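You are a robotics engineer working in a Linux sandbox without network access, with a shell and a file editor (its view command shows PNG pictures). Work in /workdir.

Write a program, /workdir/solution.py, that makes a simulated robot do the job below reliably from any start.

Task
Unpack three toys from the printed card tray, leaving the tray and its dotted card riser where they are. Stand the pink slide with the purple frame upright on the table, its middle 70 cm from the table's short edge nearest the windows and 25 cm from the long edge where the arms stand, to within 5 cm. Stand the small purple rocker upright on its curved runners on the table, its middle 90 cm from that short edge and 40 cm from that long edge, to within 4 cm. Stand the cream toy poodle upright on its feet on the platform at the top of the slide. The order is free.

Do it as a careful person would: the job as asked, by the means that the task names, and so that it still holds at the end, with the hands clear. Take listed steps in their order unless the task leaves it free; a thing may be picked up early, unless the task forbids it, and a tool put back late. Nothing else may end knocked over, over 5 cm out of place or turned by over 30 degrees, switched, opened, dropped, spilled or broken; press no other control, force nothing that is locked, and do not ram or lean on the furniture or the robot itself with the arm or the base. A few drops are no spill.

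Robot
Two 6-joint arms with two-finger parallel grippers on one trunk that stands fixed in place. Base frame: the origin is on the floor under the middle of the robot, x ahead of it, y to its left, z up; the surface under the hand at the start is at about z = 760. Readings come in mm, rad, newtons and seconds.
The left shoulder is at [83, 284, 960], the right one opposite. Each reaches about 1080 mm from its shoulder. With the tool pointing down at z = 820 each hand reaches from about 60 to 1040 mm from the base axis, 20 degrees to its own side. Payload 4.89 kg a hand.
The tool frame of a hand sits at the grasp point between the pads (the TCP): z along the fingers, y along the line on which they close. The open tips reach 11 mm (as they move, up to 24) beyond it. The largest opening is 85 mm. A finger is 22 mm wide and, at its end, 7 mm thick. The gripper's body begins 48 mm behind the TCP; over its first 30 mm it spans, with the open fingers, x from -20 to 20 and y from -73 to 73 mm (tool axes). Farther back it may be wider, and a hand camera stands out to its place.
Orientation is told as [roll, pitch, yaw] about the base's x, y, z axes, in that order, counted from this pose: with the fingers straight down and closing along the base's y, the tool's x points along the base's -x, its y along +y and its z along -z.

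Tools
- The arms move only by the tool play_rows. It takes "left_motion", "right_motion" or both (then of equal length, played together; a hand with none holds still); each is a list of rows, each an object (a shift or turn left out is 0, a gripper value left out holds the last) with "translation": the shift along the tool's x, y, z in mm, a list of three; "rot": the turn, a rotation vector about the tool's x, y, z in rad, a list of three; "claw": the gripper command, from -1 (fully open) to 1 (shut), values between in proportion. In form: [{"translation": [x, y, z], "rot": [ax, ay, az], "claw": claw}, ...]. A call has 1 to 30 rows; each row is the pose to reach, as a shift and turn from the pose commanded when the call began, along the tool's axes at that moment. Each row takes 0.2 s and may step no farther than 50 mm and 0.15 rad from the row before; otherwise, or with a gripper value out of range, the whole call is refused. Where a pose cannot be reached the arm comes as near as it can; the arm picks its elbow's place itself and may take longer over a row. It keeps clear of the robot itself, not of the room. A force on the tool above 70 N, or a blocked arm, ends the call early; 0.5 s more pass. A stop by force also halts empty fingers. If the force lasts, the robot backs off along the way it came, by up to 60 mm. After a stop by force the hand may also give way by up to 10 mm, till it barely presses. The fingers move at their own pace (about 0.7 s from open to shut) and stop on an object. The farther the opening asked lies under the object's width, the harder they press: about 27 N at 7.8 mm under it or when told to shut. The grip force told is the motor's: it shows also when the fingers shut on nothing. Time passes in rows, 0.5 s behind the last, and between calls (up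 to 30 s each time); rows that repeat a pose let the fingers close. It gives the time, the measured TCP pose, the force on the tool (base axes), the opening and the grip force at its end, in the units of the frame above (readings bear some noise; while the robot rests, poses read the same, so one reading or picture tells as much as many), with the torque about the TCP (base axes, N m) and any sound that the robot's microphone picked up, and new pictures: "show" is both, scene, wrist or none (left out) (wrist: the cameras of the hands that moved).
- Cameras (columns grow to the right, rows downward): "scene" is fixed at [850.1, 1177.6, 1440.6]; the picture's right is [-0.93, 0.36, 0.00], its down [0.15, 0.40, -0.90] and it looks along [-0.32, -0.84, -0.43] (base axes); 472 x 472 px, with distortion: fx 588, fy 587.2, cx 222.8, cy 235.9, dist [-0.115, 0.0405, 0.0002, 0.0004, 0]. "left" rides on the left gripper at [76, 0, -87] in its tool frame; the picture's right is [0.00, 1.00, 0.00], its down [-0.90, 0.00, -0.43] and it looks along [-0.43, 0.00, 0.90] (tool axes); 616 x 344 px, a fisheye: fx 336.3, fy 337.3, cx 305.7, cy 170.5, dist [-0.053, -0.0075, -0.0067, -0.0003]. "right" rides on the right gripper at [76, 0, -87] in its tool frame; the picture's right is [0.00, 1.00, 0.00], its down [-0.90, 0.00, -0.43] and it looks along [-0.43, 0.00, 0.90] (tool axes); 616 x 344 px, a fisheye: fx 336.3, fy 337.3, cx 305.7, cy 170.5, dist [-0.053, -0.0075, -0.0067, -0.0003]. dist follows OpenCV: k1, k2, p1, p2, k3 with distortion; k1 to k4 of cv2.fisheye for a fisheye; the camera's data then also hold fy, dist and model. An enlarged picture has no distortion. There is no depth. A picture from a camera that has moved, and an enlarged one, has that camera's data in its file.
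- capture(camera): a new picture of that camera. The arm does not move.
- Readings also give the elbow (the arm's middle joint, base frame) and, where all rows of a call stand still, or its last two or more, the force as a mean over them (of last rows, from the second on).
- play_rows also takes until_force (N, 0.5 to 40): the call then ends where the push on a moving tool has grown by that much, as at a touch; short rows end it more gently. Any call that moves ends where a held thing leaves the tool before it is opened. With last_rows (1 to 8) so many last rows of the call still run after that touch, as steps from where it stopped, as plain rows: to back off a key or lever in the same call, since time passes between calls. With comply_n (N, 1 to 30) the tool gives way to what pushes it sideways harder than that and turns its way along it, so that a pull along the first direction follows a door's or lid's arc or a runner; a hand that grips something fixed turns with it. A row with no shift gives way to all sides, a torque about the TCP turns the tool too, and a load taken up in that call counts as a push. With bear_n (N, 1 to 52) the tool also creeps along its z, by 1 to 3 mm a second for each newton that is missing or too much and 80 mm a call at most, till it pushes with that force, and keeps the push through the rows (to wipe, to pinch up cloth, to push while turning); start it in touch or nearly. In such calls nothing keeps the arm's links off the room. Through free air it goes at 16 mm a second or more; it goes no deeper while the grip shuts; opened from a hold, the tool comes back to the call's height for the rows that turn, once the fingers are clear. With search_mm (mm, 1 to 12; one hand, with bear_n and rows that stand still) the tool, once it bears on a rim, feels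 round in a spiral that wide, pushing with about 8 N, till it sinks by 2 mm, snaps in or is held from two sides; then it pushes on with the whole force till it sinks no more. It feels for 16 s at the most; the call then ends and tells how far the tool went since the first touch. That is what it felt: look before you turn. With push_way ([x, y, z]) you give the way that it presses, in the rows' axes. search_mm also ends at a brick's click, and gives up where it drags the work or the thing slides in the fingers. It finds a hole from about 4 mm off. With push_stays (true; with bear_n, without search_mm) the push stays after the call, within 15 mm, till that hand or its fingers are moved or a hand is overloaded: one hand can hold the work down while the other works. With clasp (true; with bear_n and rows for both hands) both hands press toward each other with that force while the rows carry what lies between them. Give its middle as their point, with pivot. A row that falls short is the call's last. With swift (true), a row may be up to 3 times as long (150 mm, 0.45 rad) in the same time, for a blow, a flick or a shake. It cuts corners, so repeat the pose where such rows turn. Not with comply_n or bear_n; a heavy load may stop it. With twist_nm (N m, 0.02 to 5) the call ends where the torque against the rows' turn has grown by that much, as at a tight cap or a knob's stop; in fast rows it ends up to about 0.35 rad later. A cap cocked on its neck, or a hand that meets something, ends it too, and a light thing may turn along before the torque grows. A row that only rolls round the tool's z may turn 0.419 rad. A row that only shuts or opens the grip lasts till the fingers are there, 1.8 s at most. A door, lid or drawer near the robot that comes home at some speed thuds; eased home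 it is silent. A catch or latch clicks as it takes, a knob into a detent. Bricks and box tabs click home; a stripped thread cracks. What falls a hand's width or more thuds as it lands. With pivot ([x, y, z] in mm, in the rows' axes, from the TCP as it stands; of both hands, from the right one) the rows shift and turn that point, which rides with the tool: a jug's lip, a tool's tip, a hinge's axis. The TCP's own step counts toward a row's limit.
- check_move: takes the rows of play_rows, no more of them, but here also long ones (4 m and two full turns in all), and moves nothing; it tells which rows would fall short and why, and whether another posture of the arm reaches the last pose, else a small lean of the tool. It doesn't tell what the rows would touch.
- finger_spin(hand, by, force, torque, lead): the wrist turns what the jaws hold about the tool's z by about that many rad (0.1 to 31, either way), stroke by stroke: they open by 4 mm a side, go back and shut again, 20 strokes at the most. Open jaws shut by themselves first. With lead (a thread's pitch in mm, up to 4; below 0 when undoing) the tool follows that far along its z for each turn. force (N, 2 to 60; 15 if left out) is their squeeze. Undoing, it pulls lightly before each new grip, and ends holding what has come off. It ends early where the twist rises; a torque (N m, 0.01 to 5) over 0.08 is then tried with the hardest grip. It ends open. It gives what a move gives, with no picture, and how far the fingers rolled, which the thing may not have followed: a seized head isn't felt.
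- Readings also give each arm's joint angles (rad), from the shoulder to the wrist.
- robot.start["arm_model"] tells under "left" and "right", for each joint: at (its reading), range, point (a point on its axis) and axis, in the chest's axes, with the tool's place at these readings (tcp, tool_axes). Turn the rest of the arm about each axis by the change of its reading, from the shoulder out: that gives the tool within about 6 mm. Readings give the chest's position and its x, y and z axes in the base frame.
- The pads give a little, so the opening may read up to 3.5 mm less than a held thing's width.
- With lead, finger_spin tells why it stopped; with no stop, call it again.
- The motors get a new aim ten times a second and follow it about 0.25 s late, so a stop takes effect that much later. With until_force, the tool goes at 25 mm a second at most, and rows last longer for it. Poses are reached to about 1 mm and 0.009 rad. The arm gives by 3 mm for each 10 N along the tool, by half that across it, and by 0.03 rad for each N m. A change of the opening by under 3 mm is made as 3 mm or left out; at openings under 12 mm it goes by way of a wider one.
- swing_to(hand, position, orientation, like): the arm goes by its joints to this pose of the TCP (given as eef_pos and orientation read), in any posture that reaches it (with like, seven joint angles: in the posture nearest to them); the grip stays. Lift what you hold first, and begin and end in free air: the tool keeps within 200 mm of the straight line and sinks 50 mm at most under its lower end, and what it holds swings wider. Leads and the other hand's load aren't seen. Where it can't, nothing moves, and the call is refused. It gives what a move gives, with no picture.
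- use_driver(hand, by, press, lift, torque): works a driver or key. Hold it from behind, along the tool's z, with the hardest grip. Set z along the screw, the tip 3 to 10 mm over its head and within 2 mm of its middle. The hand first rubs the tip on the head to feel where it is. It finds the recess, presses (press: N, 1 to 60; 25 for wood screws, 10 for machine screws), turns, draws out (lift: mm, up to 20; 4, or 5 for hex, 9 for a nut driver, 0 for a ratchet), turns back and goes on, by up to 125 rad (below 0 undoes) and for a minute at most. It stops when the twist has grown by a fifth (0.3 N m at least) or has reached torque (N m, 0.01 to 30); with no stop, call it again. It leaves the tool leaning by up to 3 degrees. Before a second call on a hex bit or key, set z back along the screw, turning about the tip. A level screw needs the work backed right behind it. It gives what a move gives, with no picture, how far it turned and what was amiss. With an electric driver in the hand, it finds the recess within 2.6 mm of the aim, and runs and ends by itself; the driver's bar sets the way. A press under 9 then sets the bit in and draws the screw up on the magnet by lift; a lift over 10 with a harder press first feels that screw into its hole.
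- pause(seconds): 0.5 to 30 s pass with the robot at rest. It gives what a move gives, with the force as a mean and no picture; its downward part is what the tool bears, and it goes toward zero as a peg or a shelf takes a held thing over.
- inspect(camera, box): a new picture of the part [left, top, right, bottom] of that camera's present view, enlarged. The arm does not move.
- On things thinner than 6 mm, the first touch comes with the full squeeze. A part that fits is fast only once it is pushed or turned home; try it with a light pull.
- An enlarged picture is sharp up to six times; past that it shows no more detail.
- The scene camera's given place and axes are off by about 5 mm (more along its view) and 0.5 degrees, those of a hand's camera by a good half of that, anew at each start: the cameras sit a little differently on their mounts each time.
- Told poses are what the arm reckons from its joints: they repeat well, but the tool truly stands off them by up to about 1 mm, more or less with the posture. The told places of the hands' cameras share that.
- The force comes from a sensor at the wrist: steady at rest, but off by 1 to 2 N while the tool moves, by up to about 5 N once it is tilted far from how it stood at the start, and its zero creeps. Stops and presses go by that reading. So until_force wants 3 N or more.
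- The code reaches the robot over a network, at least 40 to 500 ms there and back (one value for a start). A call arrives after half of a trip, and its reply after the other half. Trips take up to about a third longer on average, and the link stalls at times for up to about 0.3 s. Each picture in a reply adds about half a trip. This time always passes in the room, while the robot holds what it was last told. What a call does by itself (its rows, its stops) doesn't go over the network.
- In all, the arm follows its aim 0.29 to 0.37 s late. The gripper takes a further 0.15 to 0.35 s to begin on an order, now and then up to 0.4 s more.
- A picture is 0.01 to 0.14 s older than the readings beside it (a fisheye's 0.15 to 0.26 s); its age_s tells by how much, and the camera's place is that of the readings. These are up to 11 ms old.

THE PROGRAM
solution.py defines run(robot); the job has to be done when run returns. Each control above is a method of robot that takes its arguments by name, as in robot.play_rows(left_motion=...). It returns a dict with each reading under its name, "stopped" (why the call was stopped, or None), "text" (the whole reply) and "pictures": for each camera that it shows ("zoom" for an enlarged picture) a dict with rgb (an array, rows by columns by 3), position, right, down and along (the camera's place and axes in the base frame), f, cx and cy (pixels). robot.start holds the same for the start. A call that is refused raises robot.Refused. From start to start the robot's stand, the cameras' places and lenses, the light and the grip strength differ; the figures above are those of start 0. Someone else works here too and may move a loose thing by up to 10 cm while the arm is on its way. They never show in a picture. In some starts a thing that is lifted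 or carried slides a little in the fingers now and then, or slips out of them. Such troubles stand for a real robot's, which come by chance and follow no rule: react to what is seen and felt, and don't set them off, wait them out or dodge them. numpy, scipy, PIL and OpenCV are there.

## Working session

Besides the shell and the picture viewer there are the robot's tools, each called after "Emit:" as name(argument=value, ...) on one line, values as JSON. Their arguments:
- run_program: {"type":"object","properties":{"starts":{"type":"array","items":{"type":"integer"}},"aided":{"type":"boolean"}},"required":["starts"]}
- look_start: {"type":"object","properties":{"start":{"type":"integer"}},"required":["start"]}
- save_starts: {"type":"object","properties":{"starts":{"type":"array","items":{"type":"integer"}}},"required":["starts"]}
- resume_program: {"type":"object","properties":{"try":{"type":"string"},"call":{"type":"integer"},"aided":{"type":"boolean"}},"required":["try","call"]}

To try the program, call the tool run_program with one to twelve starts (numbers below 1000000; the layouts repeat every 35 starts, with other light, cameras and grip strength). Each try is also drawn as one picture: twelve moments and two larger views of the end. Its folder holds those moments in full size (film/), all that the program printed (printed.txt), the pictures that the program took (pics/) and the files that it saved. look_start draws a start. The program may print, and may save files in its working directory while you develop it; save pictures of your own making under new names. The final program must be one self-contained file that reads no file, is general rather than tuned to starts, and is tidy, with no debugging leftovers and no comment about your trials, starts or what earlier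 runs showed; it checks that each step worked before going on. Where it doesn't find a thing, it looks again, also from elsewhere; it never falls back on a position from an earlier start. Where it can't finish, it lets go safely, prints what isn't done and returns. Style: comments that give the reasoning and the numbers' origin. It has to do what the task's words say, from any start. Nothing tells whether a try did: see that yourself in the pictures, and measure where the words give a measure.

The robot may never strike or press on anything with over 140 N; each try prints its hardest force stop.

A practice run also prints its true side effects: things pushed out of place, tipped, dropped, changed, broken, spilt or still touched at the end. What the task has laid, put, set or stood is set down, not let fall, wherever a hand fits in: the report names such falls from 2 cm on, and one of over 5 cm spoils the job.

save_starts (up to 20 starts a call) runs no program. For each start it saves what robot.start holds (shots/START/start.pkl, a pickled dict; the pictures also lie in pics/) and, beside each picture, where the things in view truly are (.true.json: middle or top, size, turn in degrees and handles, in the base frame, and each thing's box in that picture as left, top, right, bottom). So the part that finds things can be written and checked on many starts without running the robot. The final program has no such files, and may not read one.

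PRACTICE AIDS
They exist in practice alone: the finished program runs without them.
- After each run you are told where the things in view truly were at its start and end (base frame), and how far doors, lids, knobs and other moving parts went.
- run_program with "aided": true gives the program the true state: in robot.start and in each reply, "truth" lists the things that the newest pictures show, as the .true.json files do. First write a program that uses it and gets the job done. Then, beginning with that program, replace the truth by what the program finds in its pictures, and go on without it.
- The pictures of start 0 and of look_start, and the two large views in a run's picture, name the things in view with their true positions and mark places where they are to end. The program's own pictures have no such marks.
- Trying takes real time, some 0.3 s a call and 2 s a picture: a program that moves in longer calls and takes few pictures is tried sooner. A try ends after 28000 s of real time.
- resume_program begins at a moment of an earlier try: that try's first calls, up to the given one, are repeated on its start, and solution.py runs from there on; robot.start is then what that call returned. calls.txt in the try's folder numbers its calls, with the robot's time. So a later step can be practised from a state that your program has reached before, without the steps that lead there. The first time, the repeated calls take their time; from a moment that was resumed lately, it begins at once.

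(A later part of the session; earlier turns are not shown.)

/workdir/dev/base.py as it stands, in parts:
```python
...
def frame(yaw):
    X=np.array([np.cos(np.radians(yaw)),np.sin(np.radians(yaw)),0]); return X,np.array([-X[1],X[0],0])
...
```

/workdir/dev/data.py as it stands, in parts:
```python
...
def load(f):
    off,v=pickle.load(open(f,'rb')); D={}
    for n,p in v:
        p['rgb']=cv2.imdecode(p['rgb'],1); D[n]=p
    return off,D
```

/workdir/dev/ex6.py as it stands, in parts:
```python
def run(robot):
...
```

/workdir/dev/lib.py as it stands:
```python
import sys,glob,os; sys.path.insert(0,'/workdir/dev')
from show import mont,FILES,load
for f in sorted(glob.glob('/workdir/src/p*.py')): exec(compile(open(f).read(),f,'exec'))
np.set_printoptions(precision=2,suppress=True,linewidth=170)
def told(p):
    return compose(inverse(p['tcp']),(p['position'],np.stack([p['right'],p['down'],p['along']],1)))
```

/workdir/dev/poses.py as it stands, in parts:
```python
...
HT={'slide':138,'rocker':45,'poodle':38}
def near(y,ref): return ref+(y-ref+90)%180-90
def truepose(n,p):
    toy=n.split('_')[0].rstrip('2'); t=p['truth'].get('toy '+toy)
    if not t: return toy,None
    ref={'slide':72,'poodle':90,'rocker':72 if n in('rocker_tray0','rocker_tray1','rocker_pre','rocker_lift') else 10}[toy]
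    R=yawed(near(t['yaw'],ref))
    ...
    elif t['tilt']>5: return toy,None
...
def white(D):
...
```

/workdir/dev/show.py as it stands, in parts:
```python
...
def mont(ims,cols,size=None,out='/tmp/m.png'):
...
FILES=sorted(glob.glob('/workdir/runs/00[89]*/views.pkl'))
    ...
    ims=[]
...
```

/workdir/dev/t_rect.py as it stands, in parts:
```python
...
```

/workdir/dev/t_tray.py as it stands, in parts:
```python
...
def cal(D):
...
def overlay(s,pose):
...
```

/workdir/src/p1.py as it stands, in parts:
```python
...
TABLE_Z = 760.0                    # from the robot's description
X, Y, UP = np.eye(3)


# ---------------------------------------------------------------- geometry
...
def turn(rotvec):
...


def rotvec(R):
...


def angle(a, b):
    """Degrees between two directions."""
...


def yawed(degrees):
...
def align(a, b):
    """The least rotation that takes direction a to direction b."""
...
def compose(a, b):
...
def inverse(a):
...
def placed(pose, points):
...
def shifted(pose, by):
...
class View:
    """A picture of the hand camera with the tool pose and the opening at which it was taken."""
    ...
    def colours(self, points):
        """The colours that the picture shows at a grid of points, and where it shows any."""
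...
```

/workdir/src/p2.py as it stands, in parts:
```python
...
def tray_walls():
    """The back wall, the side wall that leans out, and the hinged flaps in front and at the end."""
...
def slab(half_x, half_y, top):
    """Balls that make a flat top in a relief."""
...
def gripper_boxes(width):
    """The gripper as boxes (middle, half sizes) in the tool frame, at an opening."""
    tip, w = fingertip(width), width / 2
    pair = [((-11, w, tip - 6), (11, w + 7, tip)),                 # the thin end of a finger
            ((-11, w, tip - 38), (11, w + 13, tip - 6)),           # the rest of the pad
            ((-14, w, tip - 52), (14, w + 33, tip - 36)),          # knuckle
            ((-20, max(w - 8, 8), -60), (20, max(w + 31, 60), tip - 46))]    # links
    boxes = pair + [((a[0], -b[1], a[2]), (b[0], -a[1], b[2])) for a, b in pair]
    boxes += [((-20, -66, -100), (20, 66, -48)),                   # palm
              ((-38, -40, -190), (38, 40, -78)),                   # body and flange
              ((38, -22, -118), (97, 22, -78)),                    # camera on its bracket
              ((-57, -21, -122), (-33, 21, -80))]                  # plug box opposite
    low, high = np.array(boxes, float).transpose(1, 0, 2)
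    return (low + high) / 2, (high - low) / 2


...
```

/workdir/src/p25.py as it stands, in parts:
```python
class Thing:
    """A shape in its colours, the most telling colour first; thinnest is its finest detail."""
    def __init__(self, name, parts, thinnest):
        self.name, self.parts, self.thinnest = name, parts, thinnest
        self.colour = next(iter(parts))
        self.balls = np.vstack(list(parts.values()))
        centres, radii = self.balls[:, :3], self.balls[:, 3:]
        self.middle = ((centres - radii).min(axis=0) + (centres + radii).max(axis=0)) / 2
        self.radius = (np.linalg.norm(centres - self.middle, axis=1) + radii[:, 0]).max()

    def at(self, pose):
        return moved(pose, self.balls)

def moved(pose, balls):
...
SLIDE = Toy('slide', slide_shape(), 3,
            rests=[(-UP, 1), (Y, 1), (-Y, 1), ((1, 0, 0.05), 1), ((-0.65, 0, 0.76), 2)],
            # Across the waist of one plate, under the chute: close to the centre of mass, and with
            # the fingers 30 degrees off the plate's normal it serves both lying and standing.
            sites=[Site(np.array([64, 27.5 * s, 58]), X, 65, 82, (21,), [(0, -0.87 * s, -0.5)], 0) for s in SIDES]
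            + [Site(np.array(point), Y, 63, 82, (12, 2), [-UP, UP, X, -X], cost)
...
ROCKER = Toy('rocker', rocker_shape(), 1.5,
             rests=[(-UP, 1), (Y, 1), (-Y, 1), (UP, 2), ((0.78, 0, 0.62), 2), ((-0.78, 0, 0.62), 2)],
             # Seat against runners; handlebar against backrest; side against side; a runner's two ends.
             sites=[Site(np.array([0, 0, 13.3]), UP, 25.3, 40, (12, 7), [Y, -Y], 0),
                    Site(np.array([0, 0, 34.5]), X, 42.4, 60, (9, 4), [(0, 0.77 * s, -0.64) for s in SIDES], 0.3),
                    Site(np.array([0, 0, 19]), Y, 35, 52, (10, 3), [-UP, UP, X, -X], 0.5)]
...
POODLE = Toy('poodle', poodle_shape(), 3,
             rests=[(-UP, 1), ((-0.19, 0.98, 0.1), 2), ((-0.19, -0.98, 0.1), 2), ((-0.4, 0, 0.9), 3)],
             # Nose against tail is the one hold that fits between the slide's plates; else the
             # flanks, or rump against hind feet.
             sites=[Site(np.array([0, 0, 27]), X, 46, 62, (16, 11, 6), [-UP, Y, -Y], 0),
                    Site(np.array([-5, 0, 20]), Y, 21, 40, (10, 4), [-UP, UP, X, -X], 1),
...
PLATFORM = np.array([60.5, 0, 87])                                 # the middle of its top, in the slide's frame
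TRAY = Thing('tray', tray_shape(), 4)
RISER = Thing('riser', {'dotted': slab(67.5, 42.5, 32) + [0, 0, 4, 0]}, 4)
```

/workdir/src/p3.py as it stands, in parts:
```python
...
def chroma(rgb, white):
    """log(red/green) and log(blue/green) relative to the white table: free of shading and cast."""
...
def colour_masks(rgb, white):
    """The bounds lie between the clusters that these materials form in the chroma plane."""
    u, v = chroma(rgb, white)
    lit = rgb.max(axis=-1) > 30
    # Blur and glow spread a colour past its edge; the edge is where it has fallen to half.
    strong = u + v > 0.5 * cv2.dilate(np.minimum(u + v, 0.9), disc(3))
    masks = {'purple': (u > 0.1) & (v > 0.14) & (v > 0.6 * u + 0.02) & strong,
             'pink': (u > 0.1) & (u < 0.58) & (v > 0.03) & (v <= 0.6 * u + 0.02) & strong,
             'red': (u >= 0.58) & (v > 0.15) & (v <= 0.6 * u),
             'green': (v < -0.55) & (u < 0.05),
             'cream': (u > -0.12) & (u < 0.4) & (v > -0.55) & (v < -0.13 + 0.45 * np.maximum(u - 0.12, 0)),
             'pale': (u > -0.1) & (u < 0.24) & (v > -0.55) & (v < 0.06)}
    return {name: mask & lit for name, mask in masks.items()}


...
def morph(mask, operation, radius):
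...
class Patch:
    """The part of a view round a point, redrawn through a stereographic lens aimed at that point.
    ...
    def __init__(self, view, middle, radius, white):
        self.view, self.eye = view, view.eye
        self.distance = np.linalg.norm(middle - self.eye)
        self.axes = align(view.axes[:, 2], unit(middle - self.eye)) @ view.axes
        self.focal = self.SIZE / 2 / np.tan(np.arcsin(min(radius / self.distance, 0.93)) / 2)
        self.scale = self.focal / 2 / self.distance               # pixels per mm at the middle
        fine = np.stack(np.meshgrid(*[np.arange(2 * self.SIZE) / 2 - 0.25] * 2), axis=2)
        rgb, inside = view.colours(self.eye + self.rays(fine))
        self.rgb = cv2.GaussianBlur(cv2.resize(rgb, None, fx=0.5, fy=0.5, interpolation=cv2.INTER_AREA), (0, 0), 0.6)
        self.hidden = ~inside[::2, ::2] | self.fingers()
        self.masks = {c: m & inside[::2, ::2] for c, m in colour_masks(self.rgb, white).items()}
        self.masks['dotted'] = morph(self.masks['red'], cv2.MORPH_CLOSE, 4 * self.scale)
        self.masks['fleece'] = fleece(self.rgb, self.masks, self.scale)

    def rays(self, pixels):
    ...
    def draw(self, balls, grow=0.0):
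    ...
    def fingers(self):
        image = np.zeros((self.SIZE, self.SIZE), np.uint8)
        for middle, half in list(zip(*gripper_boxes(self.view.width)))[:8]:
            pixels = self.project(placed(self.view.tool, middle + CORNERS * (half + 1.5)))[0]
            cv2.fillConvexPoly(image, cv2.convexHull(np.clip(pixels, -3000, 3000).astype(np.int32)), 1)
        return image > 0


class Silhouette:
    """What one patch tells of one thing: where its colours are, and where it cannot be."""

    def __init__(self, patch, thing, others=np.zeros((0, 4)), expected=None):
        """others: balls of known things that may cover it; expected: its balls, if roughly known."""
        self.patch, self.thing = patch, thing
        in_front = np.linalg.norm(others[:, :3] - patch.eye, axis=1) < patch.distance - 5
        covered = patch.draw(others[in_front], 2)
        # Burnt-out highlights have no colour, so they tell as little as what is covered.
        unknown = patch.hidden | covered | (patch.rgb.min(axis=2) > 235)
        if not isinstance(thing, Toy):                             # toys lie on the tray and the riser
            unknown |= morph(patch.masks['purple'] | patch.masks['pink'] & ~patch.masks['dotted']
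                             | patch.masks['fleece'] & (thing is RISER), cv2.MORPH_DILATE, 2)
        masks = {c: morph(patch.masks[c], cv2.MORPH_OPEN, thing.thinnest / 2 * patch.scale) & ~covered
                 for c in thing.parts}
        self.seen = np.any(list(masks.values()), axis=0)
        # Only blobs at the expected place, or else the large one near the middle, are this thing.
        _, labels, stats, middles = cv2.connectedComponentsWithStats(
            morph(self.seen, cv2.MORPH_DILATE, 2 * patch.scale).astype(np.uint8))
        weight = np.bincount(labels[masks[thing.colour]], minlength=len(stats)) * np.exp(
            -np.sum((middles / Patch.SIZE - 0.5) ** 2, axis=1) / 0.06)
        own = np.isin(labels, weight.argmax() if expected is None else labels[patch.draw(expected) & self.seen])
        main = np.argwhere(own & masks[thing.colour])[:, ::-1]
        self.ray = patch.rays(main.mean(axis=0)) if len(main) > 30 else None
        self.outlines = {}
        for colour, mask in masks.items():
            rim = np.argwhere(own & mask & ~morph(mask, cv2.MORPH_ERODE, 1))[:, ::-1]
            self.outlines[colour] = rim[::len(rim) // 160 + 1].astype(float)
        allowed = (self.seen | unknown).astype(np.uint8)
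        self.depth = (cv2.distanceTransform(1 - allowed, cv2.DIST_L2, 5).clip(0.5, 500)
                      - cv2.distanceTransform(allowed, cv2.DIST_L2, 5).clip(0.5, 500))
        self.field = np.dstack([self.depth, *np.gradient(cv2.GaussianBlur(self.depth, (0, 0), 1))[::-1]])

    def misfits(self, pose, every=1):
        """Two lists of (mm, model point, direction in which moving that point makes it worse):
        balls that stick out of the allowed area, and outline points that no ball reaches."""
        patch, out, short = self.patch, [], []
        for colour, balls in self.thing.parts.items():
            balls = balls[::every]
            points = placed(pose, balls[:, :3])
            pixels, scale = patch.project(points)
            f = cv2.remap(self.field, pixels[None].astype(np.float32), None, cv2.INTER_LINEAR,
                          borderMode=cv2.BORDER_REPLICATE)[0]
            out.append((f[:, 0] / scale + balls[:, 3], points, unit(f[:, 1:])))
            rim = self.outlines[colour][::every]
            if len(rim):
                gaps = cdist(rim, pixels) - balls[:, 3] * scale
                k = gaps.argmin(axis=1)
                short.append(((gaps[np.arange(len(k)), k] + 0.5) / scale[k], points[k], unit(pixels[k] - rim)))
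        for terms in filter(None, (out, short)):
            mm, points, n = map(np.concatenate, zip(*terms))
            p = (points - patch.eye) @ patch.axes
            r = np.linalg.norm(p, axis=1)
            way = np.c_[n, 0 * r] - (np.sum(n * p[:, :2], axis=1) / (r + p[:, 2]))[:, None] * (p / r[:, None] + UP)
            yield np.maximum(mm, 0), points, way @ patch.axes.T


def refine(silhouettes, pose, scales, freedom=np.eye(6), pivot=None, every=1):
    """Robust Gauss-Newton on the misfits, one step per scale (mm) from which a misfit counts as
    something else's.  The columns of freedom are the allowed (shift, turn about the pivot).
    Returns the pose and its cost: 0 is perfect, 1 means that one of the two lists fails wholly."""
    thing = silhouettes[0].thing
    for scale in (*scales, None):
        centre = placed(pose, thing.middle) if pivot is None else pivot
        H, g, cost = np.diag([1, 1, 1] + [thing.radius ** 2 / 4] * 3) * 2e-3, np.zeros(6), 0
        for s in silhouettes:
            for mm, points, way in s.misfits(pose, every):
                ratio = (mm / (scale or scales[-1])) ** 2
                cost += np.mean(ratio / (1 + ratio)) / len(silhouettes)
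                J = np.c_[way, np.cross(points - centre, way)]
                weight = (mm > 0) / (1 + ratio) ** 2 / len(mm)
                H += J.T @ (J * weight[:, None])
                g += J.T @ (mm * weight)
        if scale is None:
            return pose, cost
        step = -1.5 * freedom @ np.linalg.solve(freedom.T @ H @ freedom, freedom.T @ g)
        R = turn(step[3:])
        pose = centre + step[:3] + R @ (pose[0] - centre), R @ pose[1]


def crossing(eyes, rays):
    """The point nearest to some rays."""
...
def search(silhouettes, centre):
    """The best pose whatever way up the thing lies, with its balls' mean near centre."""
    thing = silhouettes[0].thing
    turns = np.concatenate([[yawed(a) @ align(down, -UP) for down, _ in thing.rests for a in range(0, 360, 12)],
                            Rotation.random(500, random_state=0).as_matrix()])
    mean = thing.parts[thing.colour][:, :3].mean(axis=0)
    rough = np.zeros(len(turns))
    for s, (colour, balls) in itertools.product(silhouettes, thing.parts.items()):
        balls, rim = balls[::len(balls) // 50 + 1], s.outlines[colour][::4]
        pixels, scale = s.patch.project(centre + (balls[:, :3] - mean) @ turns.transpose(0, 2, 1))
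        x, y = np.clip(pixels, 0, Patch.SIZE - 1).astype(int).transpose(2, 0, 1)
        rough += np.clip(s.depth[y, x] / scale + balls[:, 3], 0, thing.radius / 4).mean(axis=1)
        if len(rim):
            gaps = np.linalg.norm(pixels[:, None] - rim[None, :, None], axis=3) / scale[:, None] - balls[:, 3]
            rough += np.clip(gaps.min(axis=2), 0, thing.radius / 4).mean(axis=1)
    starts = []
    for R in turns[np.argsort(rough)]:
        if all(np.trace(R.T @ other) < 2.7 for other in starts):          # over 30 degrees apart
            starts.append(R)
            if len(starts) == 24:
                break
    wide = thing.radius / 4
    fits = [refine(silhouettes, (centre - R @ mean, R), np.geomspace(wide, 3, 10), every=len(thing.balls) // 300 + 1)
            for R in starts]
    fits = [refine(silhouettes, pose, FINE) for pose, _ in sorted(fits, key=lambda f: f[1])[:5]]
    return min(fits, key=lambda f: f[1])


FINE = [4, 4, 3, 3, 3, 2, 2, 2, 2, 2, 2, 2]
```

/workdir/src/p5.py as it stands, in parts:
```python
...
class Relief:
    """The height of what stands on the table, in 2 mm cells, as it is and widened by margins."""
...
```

```bash
cd /workdir && python3 - <<'E'
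s=open('src/p25.py').read()
s=s.replace("""        self.radius = (np.linalg.norm(centres - self.middle, axis=1) + radii[:, 0]).max()
""","""        self.radius = (np.linalg.norm(centres - self.middle, axis=1) + radii[:, 0]).max()
        self.blob = parts[self.colour][:, :3].mean(axis=0)         # where a picture's blob has its middle
        self.spread = self.radius + np.linalg.norm(self.blob - self.middle)
""")
s=s.replace("""RISER = Thing('riser', {'dotted': slab(67.5, 42.5, 32) + [0, 0, 4, 0]}, 4)""","""RISER = Thing('riser', {'dotted': slab(67.5, 42.5, 32) + [0, 0, 4, 0]}, 4)     # balls centred on its top
RISER_SEAT = np.array([-132.5, 84.2, 0])                           # its place when pushed into the tray's corner""")
open('src/p25.py','w').write(s)
s=open('src/p3.py').read()
s=s.replace("    mean = thing.parts[thing.colour][:, :3].mean(axis=0)\n","").replace("(balls[:, :3] - mean)","(balls[:, :3] - thing.blob)").replace("centre - R @ mean","centre - R @ thing.blob").replace("with its balls' mean near centre","with its blob near centre")
s=s.replace("\n\nFINE = [4, 4, 3, 3, 3, 2, 2, 2, 2, 2, 2, 2]\n","")
s=s.replace("def refine(","""FINE = [4, 4, 3, 3, 3, 2, 2, 2, 2, 2, 2, 2]                        # misfit scales for a last polish
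LEVEL = np.eye(6)[:, [0, 1, 5]]                                    # the freedom of a thing that stays on its support


def refine(""")
s=s.replace("ratio = (mm / (scale or scales[-1])) ** 2","ratio = (mm / (scale or 3)) ** 2")
s=s.replace("""    def misfits(self""","""    def share_seen(self, pose):
        \"\"\"How much of the thing, in this pose, shows its colours.\"\"\"
        drawn = self.patch.draw(self.thing.at(pose))
        return (drawn & self.seen).sum() / max(drawn.sum(), 1)

    def misfits(self""")
open('src/p3.py','w').write(s)
E
cat > src/p6.py <<'E'


# ---------------------------------------------------------------- what is where

NO_BALLS = np.zeros((0, 4))
WALLS, TRAY_FLOOR = tray_walls(), slab(220, 137, 2)
GOOD_FIT = 0.36                    # true fits cost 0.05 to 0.3, other things of the same colour far more


class Scene:
    """What has been seen: the table's corner, the tray, the riser, the toys and the clutter."""

    def __init__(self):
        self.white, self.corner, self.poses, self.clutter = np.ones(3), None, {}, NO_BALLS

    def on_table(self, from_short_edge, from_long_edge):
        return placed(self.corner, np.array([from_long_edge, from_short_edge, 0]))

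    def covers(self, without=None):
        """Balls of all that stands up and may hide something."""
        parts = [thing.at(pose) for thing, pose in self.poses.items() if isinstance(thing, Toy) and thing is not without]
        return np.vstack(parts + [moved(self.poses[TRAY], WALLS) if TRAY in self.poses else NO_BALLS])

    def relief(self, without=None):
        parts = [self.covers(without), self.clutter]
        if TRAY in self.poses:
            parts.append(moved(self.poses[TRAY], TRAY_FLOOR))
        if RISER in self.poses:
            parts.append(RISER.at(self.poses[RISER]) - [0, 0, 4, 0])
        return Relief(np.vstack(parts))

    def in_tray(self, points, margin=0):
        local = placed(inverse(self.poses[TRAY]), points)
        return np.all(np.abs(local[..., :2] - [25, 0]) < np.array([255, 145]) + margin, axis=-1)

    def support(self, point):
        """The height of the flat thing under a point."""
        tops = [TABLE_Z]
        for thing, middle, half in ((TRAY, (10, 0, 2), (220, 137)), (RISER, (0, 0, 32), (67, 42)),
                                    (SLIDE, PLATFORM, (26, 25))):
            if thing in self.poses and self.poses[thing][1][2, 2] > 0.98:
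                local = placed(inverse(self.poses[thing]), point) - middle
                if np.all(np.abs(local[:2]) < half) and local[2] > 0:
                    tops.append(point[2] - local[2])
        return max(tops)

    def silhouettes(self, thing, views, pose, slack=12):
        """What the views tell of a thing that is expected in a pose."""
        middle, others = placed(pose, thing.middle), self.covers(thing) if isinstance(thing, Toy) else NO_BALLS
        return [Silhouette(Patch(view, middle, 1.1 * thing.radius + slack, self.white), thing, others, thing.at(pose))
                for view in views]

    def plan_view(self, view, height, cell=3):
        """A view redrawn on a level plane: the plane's points, their colours, and which it shows."""
        x, y = np.meshgrid(np.arange(100, 1050, cell), np.arange(-1000, 700, cell), indexing='ij')
        points = np.dstack([x, y, np.full(x.shape, height)])
        rgb, inside = view.colours(points)
        return points, cv2.GaussianBlur(rgb, (0, 0), 0.6), inside

    def blobs(self, thing, views, near):
        """Places with about as much of a thing's colour as it shows, the likeliest first."""
        colour, area = {SLIDE: ('purple', 8000), ROCKER: ('purple', 1400), POODLE: ('cream', 600),
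                        TRAY: ('green', 60000), RISER: ('red', 7000)}[thing]                   # mm^2
        height, found = TABLE_Z + 30, []
        for view in views:
            points, rgb, inside = self.plan_view(view, height)
            mask = colour_masks(rgb, self.white)[colour] & inside
            if thing is POODLE:
                mask = morph(morph(mask, cv2.MORPH_CLOSE, 1), cv2.MORPH_OPEN, 1)   # not the card's cut edges
            mask = mask.astype(np.uint8)
            for other, pose in self.poses.items():
                if other is not thing and isinstance(other, Toy) and isinstance(thing, Toy) and other.colour == thing.colour:
                    rays = other.at(pose)[:, :3] - view.eye
                    for x, y, _ in (view.eye + rays * (height - view.eye[2]) / rays[:, 2:] - points[0, 0]) / 3:
                        cv2.circle(mask, (int(y), int(x)), 3, 0, -1)
            count, labels = cv2.connectedComponents(morph(mask, cv2.MORPH_DILATE, 1).astype(np.uint8))
            for k in np.flatnonzero(np.bincount(labels[mask > 0], minlength=count) * 9 > area / 6):
                blob = points[(labels == k) & (mask > 0)]
                middle = blob.mean(axis=0)
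                found.append((abs(np.log(len(blob) * 9 / area)) + np.linalg.norm(middle[:2] - near[:2]) / 150, middle))
        places = []
        for _, middle in sorted(found, key=lambda f: f[0]):
            if all(np.linalg.norm(middle - other) > thing.radius for other in places):
                places.append(middle)
        return places

    def find_flat(self, thing, views, near):
        """Find the tray or the riser, which can only slide and turn."""
        for place in self.blobs(thing, views, near)[:2]:
            place = np.r_[place[:2], TABLE_Z + thing.blob[2]]
            seen = [Silhouette(Patch(view, place, 1.1 * thing.spread + 20, self.white), thing) for view in views]
            fits = [refine(seen, (place - yawed(a) @ thing.blob, yawed(a)), np.geomspace(thing.radius / 4, 5, 16), LEVEL, every=3)
                    for a in range(0, 360, 30)]
            pose = min(fits, key=lambda f: f[1])[0]
            seen = self.silhouettes(thing, views, pose)
            pose, cost = refine(seen, pose, [6] * 4 + [4] * 6, LEVEL)
            if cost < 0.5 and max(s.share_seen(pose) for s in seen) > 0.4:
                return pose
        return None

    def find_tray(self, views, near):
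        tray = self.find_flat(TRAY, views, near)
        if tray is None:
            return False
        seat = placed(tray, RISER_SEAT)
        self.poses[TRAY], riser = tray, self.find_flat(RISER, views, seat)
        if riser is not None:
            if riser[1][:, 0] @ tray[1][:, 0] < 0:                 # it looks the same from both ends
                riser = riser[0], yawed(180) @ riser[1]
            self.poses[RISER] = riser
            # The riser's outline is the sharper one; while it sits in its corner it places the walls.
            if np.linalg.norm(riser[0] - seat) < 7 and angle(riser[1][:, 0], tray[1][:, 0]) < 2:
                self.poses[TRAY] = shifted(riser, -riser[1] @ RISER_SEAT)
        return RISER in self.poses

    def map_clutter(self, views):
        """Columns over whatever else has a colour in every view, as high as all views allow."""
        known, standing, columns = self.relief().height, None, []
        for level in range(5, 260, 20):
            shown = bare = 0
            for view in views:
                points, rgb, inside = self.plan_view(view, TABLE_Z + level, 8)
                u, v = chroma(rgb, self.white)
                inside &= rgb.max(axis=2) > 0.4 * np.median(rgb[inside])       # the black fingers hide
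                plain = ~morph(np.hypot(u, v) > 0.16, cv2.MORPH_DILATE, 1 if level > 5 else 0)
                shown, bare = shown + inside, bare | (inside & plain)
            if standing is None:
                local = placed(inverse(self.corner), points)
                standing = (morph((shown > 0) & (bare == 0), cv2.MORPH_OPEN, 1) & (local[..., 0] > 10) & (local[..., 1] > 10)
                            & ~self.in_tray(points, 45) & (known(points.reshape(-1, 3), 14) == TABLE_Z).reshape(shown.shape))
            standing = standing & (bare == 0)
            columns.append(np.c_[points[standing] + 10 * UP, np.full(standing.sum(), 8)])
        self.clutter = np.vstack(columns)

    def identify(self, toy, views, place):
        """The toy's pose from views of a place, or None if what is there is not this toy."""
        others = self.covers(toy)
        for _ in range(2):
            seen = [Silhouette(Patch(view, place, 1.1 * toy.spread + 15, self.white), toy, others) for view in views]
            seen = [s for s in seen if s.ray is not None]
            if len(seen) < 2:
                return None
            place = crossing(np.array([s.patch.eye for s in seen]), np.array([s.ray for s in seen]))
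            if not -25 < place[2] - TABLE_Z < 170:
                return None
        pose = search(seen, place)[0]
        seen = self.silhouettes(toy, views, pose)
        pose, cost = self.settled(toy, seen, *refine(seen, pose, FINE))
        # Small toys look much alike from both ends; prefer the pose last known where it fits as well.
        if toy in self.poses:
            again = self.settled(toy, seen, *refine(seen, self.poses[toy], FINE))
            if again[1] < cost + 0.03:
                pose, cost = again
        if cost < GOOD_FIT and np.mean([s.share_seen(pose) for s in seen]) > 0.4:
            return pose
        return None

    def settled(self, toy, seen, pose, cost):
        """A toy close to one of its rests on a flat thing is in that rest: put it there exactly."""
        middle = placed(pose, toy.middle)
        down = pose[1] @ max((d for d, _ in toy.rests), key=lambda d: -pose[1][2] @ d)
        R = align(down, -UP) @ pose[1]
        level = middle - R @ toy.middle, R
        balls = toy.at(level)
        gap = (balls[:, 2] - balls[:, 3]).min() - self.support(middle)
        if angle(down, -UP) < 16 and abs(gap) < 10:
            resting = refine(seen, shifted(level, -gap * UP), FINE, LEVEL)
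            if resting[1] < cost + 0.08:
                return resting
        return pose, cost

    def confirm(self, toy, view):
        """The toy's pose from one close view, if it is still about where it was; else None."""
        seen = self.silhouettes(toy, [view], self.poses[toy], 20)
        pose, cost = refine(seen, self.poses[toy], [8, 8, 6, 6] + FINE, LEVEL)
        return pose if cost < GOOD_FIT + 0.1 and seen[0].share_seen(pose) > 0.2 else None

    def in_hand(self, toy, view, held, site):
        """The toy's pose in the tool's frame.  Between two pads it can only slide along them and
        swing about the line on which they close."""
        pose, axis = compose(view.tool, held), view.tool[1][:, 1]
        pivot = placed(pose, site.point)
        patch = Patch(view, placed(pose, toy.middle), 1.3 * toy.radius + 15, self.white)
        seen = [Silhouette(patch, toy, NO_BALLS, toy.at(pose))]
        freedom = np.c_[np.eye(6)[:, :3], np.r_[0, 0, 0, axis]]
        fits = []
        for degrees in (0, -20, 20, -40, 40, -60, 60, -90, 90):
            R = turn(axis * np.radians(degrees))
            fit, cost = refine(seen, (pivot + R @ (pose[0] - pivot), R @ pose[1]), [8, 8, 6, 6, 5, 5] + FINE, freedom, pivot)
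            fit = compose(inverse(view.tool), fit)
            slid = placed(fit, site.point) - placed(held, site.point)
            if abs(slid[1]) < 6 and np.linalg.norm(slid) < 35:
                fits.append((cost + 0.04 * (degrees != 0), fit))
        cost, fit = min(fits, key=lambda f: f[0], default=(1, held))
        return fit if cost < GOOD_FIT + 0.15 else held
E
cat > dev/t_id.py <<'E'
from lib import *
from poses import white,truepose,HT
from t_tray import cal,overlay
import time
_ref=refine; last={}
def refine(*a,**k):
    r=_ref(*a,**k); last['c']=r[1]; return r
import lib; lib.refine=refine
TOY={'slide':SLIDE,'rocker':ROCKER,'poodle':POODLE}
def rep(toy,pose,t):
    if pose is None: return 'NONE c%.2f'%last['c']
    R=pose[1]; return '%s t%.0f/%d y%+.0f c%.2f'%((placed(pose,UP*HT[toy.name]/2)-t['centre']).round().astype(int),angle(R[:,2],UP),t['tilt'],(np.degrees(np.arctan2(R[1,0],R[0,0]))-t['yaw']+90)%180-90,last['c'])
for f in FILES[1:]:
    off,D=load(f); m=cal(D); sc=Scene(); sc.white=white(D); V={n:View(p,p['tcp'],p['width'],m) for n,p in D.items()}; t0=time.time()
    sc.corner=(off+[250,-900,760],np.eye(3))
    tv=[V[f'tray{k}'] for k in range(4)]
    print(f[18:25],sc.find_tray([V['survey3'],V['tray1']],np.array([400,200,0])),(sc.poses[TRAY][0]-off-[377,253,760]).round(),end=' ')
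    for toy in TOY.values():
        pl=sc.blobs(toy,[V['survey3'],V['tray0']],sc.poses[TRAY][0])
        for k,p in enumerate(pl[:4]):
            pose=sc.identify(toy,tv,p)
            if pose is not None: sc.poses[toy]=pose; break
            print('rej%.2f'%last['c'],end=' ')
        print(rep(toy,pose,D['tray0']['truth']['toy '+toy.name]),end=' | ')
    print('%.0fs'%(time.time()-t0))
    for n in D:
        toy=TOY.get(n.split('_')[0].rstrip('2')); 
        if toy is None: continue
        t=D[n]['truth'].get('toy '+toy.name)
        if not t: continue
        if n.endswith('_pre'):
            p=sc.confirm(toy,V[n]) if toy in sc.poses else None; print('  ',n,rep(toy,p,t),end='')
            held=compose(inverse(shifted(V[n].tool,V[n].tool[1][:,2]*50)),sc.poses[toy]) if toy in sc.poses else None
            site=toy.sites[1 if n=='rocker2_pre' else 0]
        elif n[-4:] in('lift','over') and held is not None and D[n]['width']>5:
            h=sc.in_hand(toy,V[n],held,site); print(' |',n[-4:],'same' if h is held else '',rep(toy,compose(V[n].tool,h),t)[:-6],end=''); held=h
        elif n.endswith('0') and 'tray' not in n:
            sc.poses.pop(toy,None); p=sc.identify(toy,[V[n],V[n[:-1]+'1']],np.array(t['centre'])+[5,-5,5]); print(' |',n[-6:],rep(toy,p,t))
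            if p is not None: sc.poses[toy]=p
    print()
E
cd dev; python3 t_id.py
```

```text
start11 True [-1. -0.  0.] [0 1 0] t90/90 y+0 c0.14 | [ 0 -2  1] t90/89 y-0 c0.12 | [0 0 0] t0/0 y-0 c0.07 | 4s
   slide_pre [1 2 0] t90/90 y+3 c0.21 | lift  [-3  1  4] t90/90 y+0 | over  [ 5 -2  5] t0/0 y+0 | table0 [2 1 0] t0/0 y+1 c0.27
   rocker_pre [-1  0  1] t90/89 y+1 c0.10 | lift  [1 1 5] t90/91 y-0 | over  [ 0 -1  3] t90/91 y+0 | _side0 [ 0 -1  1] t90/89 y-1 c0.15
   rocker2_pre [0 1 1] t90/89 y+1 c0.31 | lift  [-2 19  4] t83/89 y+0 | over  [ 3 -6 18] t12/1 y-0 | table0 [ 1 -1 -1] t0/4 y+1 c0.09
   poodle_pre [ 1 -1  0] t0/0 y+1 c0.09 | lift same [0 0 2] t0/0 y-0 | over  [-7  3 13] t1/0 y-0 | _plat0 [0 0 1] t0/0 y-0 c0.18
   poodle2_pre [2 0 1] t0/0 y+9 c0.19 | lift  [-5  3 12] t9/0 y-0 | over  [2 0 6] t38/34 y-0 | floor0 [1 0 1] t96/96 y+0 c0.15

start13 True [-2. -1.  0.] [0 0 0] t90/90 y+1 c0.14 | [ 0 -1  1] t90/89 y+0 c0.12 | [0 0 0] t0/0 y-0 c0.07 | 4s
   slide_pre [ 2 -1  0] t90/90 y+2 c0.20 | lift  [0 1 1] t90/90 y+1 | over  [ 2 -1  2] t1/1 y-0 | table0 [-1  1  0] t0/0 y-1 c0.20
   rocker_pre [-1 -1  1] t90/89 y+0 c0.06 | lift  [ 0 -2  0] t90/91 y-1 | over  [-1 -1  2] t90/91 y-0 | _side0 [ 0 -1  1] t90/89 y-1 c0.12
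   rocker2_pre [ 0 -1  1] t90/89 y+1 c0.29 | lift  [-15  47  14] t151/89 y+2 | over  [ -5 -16  50] t117/2 y-1 | table0 [-1  0 -1] t0/4 y+0 c0.10
   poodle_pre [ 0 -1  0] t0/0 y+2 c0.10 | lift  [-20  -6  28] t37/0 y+0 | over  [ 3 -2  2] t28/1 y-0 | _plat0 [ 1 -1  1] t0/0 y-2 c0.26
   poodle2_pre [-1 -1  1] t0/0 y+5 c0.31 | lift  [-1  0  5] t10/0 y-2 | over  [ 0  0 13] t30/34 y-2 | floor0 [ 1 -1  1] t96/96 y+0 c0.13

start2/ True [-1. -1.  0.] [0 1 0] t90/90 y+0 c0.13 | [0 0 1] t90/89 y+0 c0.10 | [0 0 0] t0/0 y-0 c0.06 | 4s
   slide_pre [ 1 -1  0] t90/90 y+2 c0.19 | lift  [0 0 4] t90/90 y+1 | over  [ 4 -2  3] t0/1 y+2 | table0 NONE c0.37
   rocker_pre [ 0 -1  1] t90/89 y+1 c0.07 | lift  [-1  0  1] t90/91 y+0 | over  [-1  0  1] t90/91 y-0 | _side0 [ 0 -1  1] t90/89 y-0 c0.13
   rocker2_pre [-1  1  1] t90/89 y+0 c0.31 | lift  [-2 14  2] t81/89 y+1 | over  [ 1 -2  8] t11/2 y-1 | table0 [-1 -1 -1] t0/4 y-1 c0.13
   poodle_pre [ 0 -2  0] t0/0 y+0 c0.09 | lift same [ 1 -2  1] t0/0 y-0 | over  [2 3 6] t35/4 y+2 | _plat0 [1 0 2] t3/0 y-0 c0.18
   poodle2_pre [ 2 -1  2] t3/0 y+7 c0.23 | lift  [-9  5 18] t3/0 y-1 | over  [-1 -2 39] t4/34 y-0 | floor0 [0 0 1] t96/96 y+0 c0.16

start4/ True [-0. -1.  0.] [0 1 0] t90/90 y+0 c0.14 | [ 0 -1  1] t90/89 y-1 c0.15 | [0 0 0] t0/0 y-1 c0.06 | 4s
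   slide_pre [2 0 0] t90/90 y+2 c0.16 | lift  [0 1 1] t90/90 y+0 | over  [ 33 -14  23] t12/57 y+4 | table0 [0 0 0] t90/90 y+1 c0.25
   rocker_pre [1 0 1] t90/89 y+0 c0.08 | lift  [0 0 0] t90/91 y-0 | over  [-1 -1 -1] t91/92 y-0 | _side0 [0 0 1] t90/89 y-0 c0.15
   rocker2_pre [-2  2  1] t90/89 y-1 c0.22 | lift  [-1 16  2] t81/89 y+1 | over  [ 2 -1  4] t9/1 y-0 | table0 [-1  0 -1] t0/4 y+1 c0.13
   poodle_pre [0 1 0] t0/0 y+0 c0.06 | lift  [-13  -3  17] t8/0 y+0 | over same [ 66 -17 151] t18/96 y+86 | _plat0 [0 1 0] t96/96 y+0 c0.08

start5/ True [ 1. -0.  0.] [1 1 0] t90/90 y+0 c0.12 | [ 1 -1  1] t90/89 y-0 c0.14 | [1 1 0] t0/0 y-1 c0.08 | 4s
   slide_pre [2 0 0] t90/90 y+2 c0.18 | lift  [-4  1  4] t126/131 y-1 | over  [ 7 -2  5] t34/39 y+2 | table0 [0 0 0] t90/90 y+0 c0.20
   rocker_pre [0 0 1] t90/89 y+1 c0.07 | lift  [ 0 -1  1] t90/91 y-0 | over  [ 0 -1  1] t90/91 y-0 | _side0 [ 1 -1  1] t90/89 y-0 c0.13
   rocker2_pre [0 2 1] t90/89 y+3 c0.15 | lift  [-2 -2  0] t87/90 y-0 | over  [-1 -2  2] t2/1 y-0 | table0 [ 1 -1 -1] t0/4 y+0 c0.09
   poodle_pre [ 2 -1  0] t0/0 y+1 c0.12 | lift same [ 1 -1  0] t0/2 y+1 | over  [ 0 -2 30] t2/34 y+2 | _plat0 NONE c0.40

start7/ True [-1. -1.  0.] [-1  0  0] t90/90 y+1 c0.12 | [ 0 -1  1] t90/89 y+0 c0.10 | [0 0 0] t0/0 y+0 c0.06 | 4s
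   slide_pre [3 1 0] t90/90 y+3 c0.18 | lift  [3 1 0] t91/90 y+1 | over  [-3  2  0] t1/1 y-2 | table0 [-2  0  0] t0/0 y-0 c0.18
   rocker_pre [0 0 1] t90/89 y+0 c0.08 | lift  [ 0  0 -3] t90/91 y+0 | over  [-1 -1 -4] t90/92 y+0 | _side0 [0 1 1] t90/89 y+0 c0.11
   rocker2_pre [0 6 1] t90/89 y+6 c0.29 | lift  [-11  45  12] t155/89 y+0 | over  [0 0 3] t2/1 y-1 | table0 [-1  0 -1] t0/4 y+0 c0.09
   poodle_pre [-1  0  0] t0/0 y+2 c0.09 | lift same [0 0 0] t0/3 y-1 | over  [ 5  1 -1] t23/3 y-1 | _plat0 [0 2 1] t0/0 y-0 c0.23
   poodle2_pre [2 2 1] t0/0 y+8 c0.27 | lift  [-7  5 10] t1/0 y-0 | over  [-1  1  9] t30/34 y+0 | floor0 NONE c0.38
```

```bash
cd /workdir
cd dev && cat > t_ih.py <<'E'
from lib import *
from poses import white,truepose,HT
from t_tray import cal,overlay
TOY={'slide':SLIDE,'rocker':ROCKER,'poodle':POODLE}
ims=[]
for f,names in ((2,'rocker2_pre rocker2_lift rocker2_over poodle_lift poodle_over poodle2_lift'),(3,'rocker2_pre rocker2_lift rocker2_over poodle_lift poodle_over slide_pre'),(4,'slide_lift slide_over rocker2_lift poodle_lift rocker_lift rocker_over')):
    off,D=load(FILES[f]); m=cal(D); w=white(D)
    for n in names.split():
        p=D[n]; toy=TOY[n.split('_')[0].rstrip('2')]; v=View(p,p['tcp'],p['width'],m); T=truepose(n,p)[1]
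        if T is None: T=(np.array(p['truth']['toy '+toy.name]['centre'])-UP*69,yawed(72))
        s=Silhouette(Patch(v,placed(T,toy.middle),1.3*toy.radius+15,w),toy,NO_BALLS,toy.at(T)); ims.append(overlay(s,T))
mont(ims,6,300)
E
python3 t_ih.py
```

```text
(no output)
```

View /tmp/m.png

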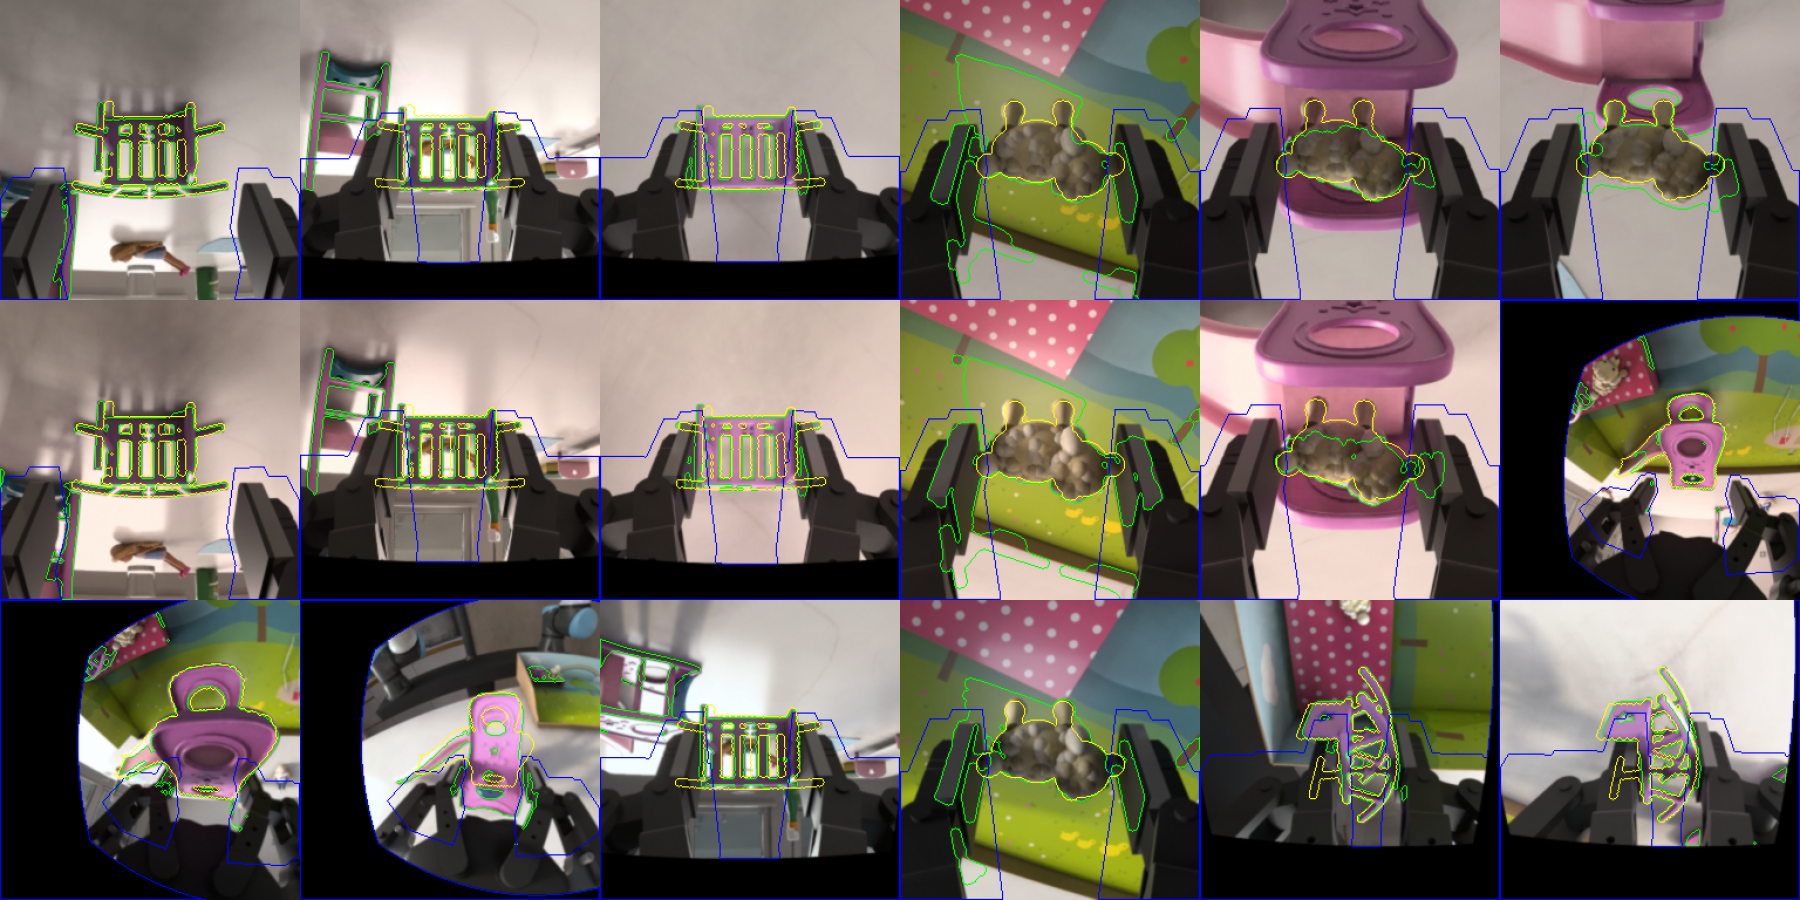

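```bash
cd /workdir && python3 - <<'E'
s=open('src/p2.py').read()
s=s.replace("((-20, max(w - 8, 8), -60)","((-20, min(w, 30), -60)")
open('src/p2.py','w').write(s)
s=open('src/p3.py').read()
s=s.replace("(half + 1.5)","(half + 0.5)")
a=s.index("             'cream':"); b=s.index("    return {name: mask & lit")
s=s[:a]+"""             'cream': fawn & (u < 0.55) & (v < -0.13 + 0.6 * np.maximum(u - 0.1, 0)),   # also in pink glow
             'pale': fawn & (u < 0.24) & (v < 0.06)}
"""+s[b:]
s=s.replace("    masks = {'purple'","    fawn = (v > -0.55) & (u > -0.1 + 0.35 * np.maximum(-0.25 - v, 0))          # not the lawn's sheen\n    masks = {'purple'")
s=s.replace("""        self.masks = {c: m & inside[::2, ::2] for c, m in colour_masks(self.rgb, white).items()}
""","""        self.masks = {c: m & inside[::2, ::2] for c, m in colour_masks(self.rgb, white).items()}
        for colour in ('cream', 'pale'):                           # a lit finger can look like either
            self.masks[colour] &= ~self.hidden
""")
s=s.replace("""others=np.zeros((0, 4)), expected=None):
        \"\"\"others: balls of known things that may cover it; expected: its balls, if roughly known.\"\"\"""","""others=NO_BALLS, alike=NO_BALLS, expected=None):
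        \"\"\"others: balls of known things that may cover it; alike: of those that have its colour;
        expected: its own balls, where its pose is roughly known.\"\"\"""")
s=s.replace("covered = patch.draw(others[in_front], 2)","covered = patch.draw(np.vstack([others[in_front], alike]), 2)")
open('src/p3.py','w').write(s)
s=open('src/p1.py').read()
s=s.replace("X, Y, UP = np.eye(3)\n","X, Y, UP = np.eye(3)\nNO_BALLS = np.zeros((0, 4))\n")
open('src/p1.py','w').write(s)
s=open('src/p6.py').read()
s=s.replace("NO_BALLS = np.zeros((0, 4))\n","")
s=s.replace('''    def relief(self''','''    def alike(self, thing):
        """Balls of the other toys that have this thing's colour."""
        return np.vstack([NO_BALLS] + [other.at(pose) for other, pose in self.poses.items()
                                       if other is not thing and other.colour == thing.colour])

    def relief(self''')
s=s.replace("""        return [Silhouette(Patch(view, middle, 1.1 * thing.radius + slack, self.white), thing, others, thing.at(pose))
                for view in views]""","""        return [Silhouette(Patch(view, middle, 1.1 * thing.radius + slack, self.white), thing,
                           others, self.alike(thing), thing.at(pose)) for view in views]""")
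a=s.index("            for other, pose in self.poses.items():\n                if other is not thing and isinstance(other, Toy)"); b=s.index("            count, labels")
s=s[:a]+"""            rays = self.alike(thing)[:, :3] - view.eye
            for x, y, _ in (view.eye + rays * (height - view.eye[2]) / rays[:, 2:] - points[0, 0]) / 3:
                cv2.circle(mask, (int(y), int(x)), 3, 0, -1)
"""+s[b:]
s=s.replace("""        others = self.covers(toy)
        for _""","""        others, alike = self.covers(toy), self.alike(toy)
        for _""").replace("self.white), toy, others) for view in views]","self.white), toy, others, alike)\n                    for view in views]")
a=s.index("        pose, axis = compose(view.tool, held)")
s=s[:a]+'''        pose, (x, axis, z) = compose(view.tool, held), view.tool[1].T
        pivot = placed(pose, site.point)
        seen = self.silhouettes(toy, [view], pose, 0.3 * toy.radius + 12)
        freedom = np.array([[*x, 0, 0, 0], [*z, 0, 0, 0], [0, 0, 0, *axis]]).T

        def judged(fit):
            """One view leaves the distance vague, so a change must earn itself, and so must hiding."""
            slid = np.linalg.norm(placed(fit, site.point) - pivot)
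            swung = np.linalg.norm(rotvec(pose[1].T @ fit[1]))
            return refine(seen, fit, [])[1] + 0.3 * (1 - seen[0].share_seen(fit)) + slid / 200 + swung / 12

        fits = [pose]
        for degrees, out in itertools.product((0, -25, 25, -50, 50, -80, 80), (0, 10)):
            R = turn(axis * np.radians(degrees))
            start = pivot + out * z + R @ (pose[0] - pivot), R @ pose[1]
            fits.append(refine(seen, start, [toy.radius / 12] * 6 + FINE, freedom, pivot, len(toy.balls) // 400 + 1)[0])
        best = min(fits, key=judged)
        return compose(inverse(view.tool), best) if judged(best) < judged(pose) - 0.05 else held
'''
open('src/p6.py','w').write(s)
s=open('dev/t_id.py').read()
s=s.replace("if n.endswith('_pre'):\n            p=sc.confirm(toy,V[n]) if toy in sc.poses else None; print('  ',n,rep(toy,p,t),end='')","if n.endswith('_pre'):\n            p=sc.confirm(toy,V[n]) if toy in sc.poses else None; print('  ',n[:-4],rep(toy,p,t).replace(' t90/90','').replace(' t90/89','').replace(' t0/0',''),end='')")
s=s.replace("print(' |',n[-4:],'same' if h is held else '',rep(toy,compose(V[n].tool,h),t)[:-6],end='')","print(' |','=' if h is held else rep(toy,compose(V[n].tool,h),t)[:-10],end='')")
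s=s.replace("print(rep(toy,pose,D['tray0']['truth']['toy '+toy.name]),end=' | ')","print(pose is not None,end=' ')").replace("print(' |',n[-6:],rep","print(' |',rep")
open('dev/t_id.py','w').write(s)
E
cd dev; python3 t_id.py | grep -v '^$' | tr -s ' '
```

```text
start11 True [4. 7. 0.] True True rej0.47 True 4s
 slide [1 2 0] y+3 c0.21 | = | [6 0 6] t1/0 | [2 1 0] t0/0 y+1 c0.27
 rocker [0 0 1] y+1 c0.10 | = | = | [ 0 -1 1] t90/89 y-1 c0.15
 rocker2 [0 1 1] y+2 c0.15 | = | = | [ 1 -1 -1] t0/4 y+1 c0.09
 poodle [ 1 -1 0] y+0 c0.10 | = | = | [0 0 1] t0/0 y-0 c0.13
 poodle2 [1 0 1] y+3 c0.11 | [ 2 -1 3] t19/0 | = | [1 0 1] t96/96 y+0 c0.15
start13 True [-1. -1. 0.] True True rej0.47 True 4s
 slide [ 2 -1 0] y+2 c0.20 | = | = | [-1 1 0] t0/0 y-1 c0.20
 rocker [-1 -1 1] y+0 c0.07 | = | = | [ 0 -1 1] t90/89 y-1 c0.12
 rocker2 [0 0 1] y+2 c0.14 | = | = | [-1 0 -1] t0/4 y+0 c0.10
 poodle [ 0 -1 0] y+1 c0.10 | = | = | [ 0 -1 1] t0/0 y-0 c0.21
 poodle2 [ 0 -1 1] y+5 c0.24 | = | = | [ 1 -1 1] t96/96 y+0 c0.13
start2/ True [-1. -1. 0.] True True rej0.47 True 4s
 slide [1 0 0] y+1 c0.20 | [0 0 6] t89/90 | = | NONE c0.37
 rocker [ 0 -1 1] y+1 c0.08 | = | = | [ 0 -1 1] t90/89 y-0 c0.13
 rocker2 [-1 1 1] y+0 c0.31 | = | = | [-1 -1 -1] t0/4 y-1 c0.13
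 poodle [ 0 -1 0] y-0 c0.09 | = | [ 1 -3 0] t1/4 | [0 0 1] t3/0 y+1 c0.13
 poodle2 [1 0 1] t3/0 y+0 c0.15 | = | = | [0 0 1] t96/96 y+0 c0.16
start4/ True [-1. -1. 0.] True True True 3s
 slide [2 0 0] y+2 c0.16 | = | [20 -8 19] t25/57 | [0 0 0] t90/90 y+1 c0.25
 rocker [1 0 1] y+0 c0.08 | = | = | [0 0 1] t90/89 y-0 c0.15
 rocker2 [-1 3 1] y+2 c0.12 | = | = | [-1 0 -1] t0/4 y+1 c0.13
 poodle [-1 1 0] y-1 c0.06 | [ 3 2 -6] t11/0 | [ 64 -14 202] t27/96 | [0 1 0] t96/96 y+0 c0.07
start5/ True [ 1. -0. 0.] True True True 3s
 slide [2 0 0] y+2 c0.18 | [-9 4 9] t117/131 | = | [0 0 0] t90/90 y+0 c0.20
 rocker [ 0 -1 1] y+0 c0.08 | = | = | [ 1 -1 1] t90/89 y-0 c0.13
 rocker2 [0 2 1] y+3 c0.15 | = | = | [ 1 -1 -1] t0/4 y+0 c0.09
 poodle [ 2 -1 0] y+1 c0.11 | = | = | NONE c0.40
start7/ True [-1. -1. 0.] True True True 3s
 slide [3 1 0] y+3 c0.18 | = | [-1 2 2] t2/1 | [-2 0 0] t0/0 y-0 c0.18
 rocker [0 0 1] y+0 c0.09 | [-1 1 -2] t90/91 | = | [0 1 1] t90/89 y+0 c0.11
 rocker2 [0 6 1] y+5 c0.19 | [ 0 -6 -3] t88/89 | = | [-1 0 -1] t0/4 y+0 c0.09
 poodle [-1 0 0] y+2 c0.09 | = | = | [0 1 1] t0/0 y+0 c0.19
 poodle2 [-1 2 1] y+4 c0.22 | = | = | NONE c0.38
```

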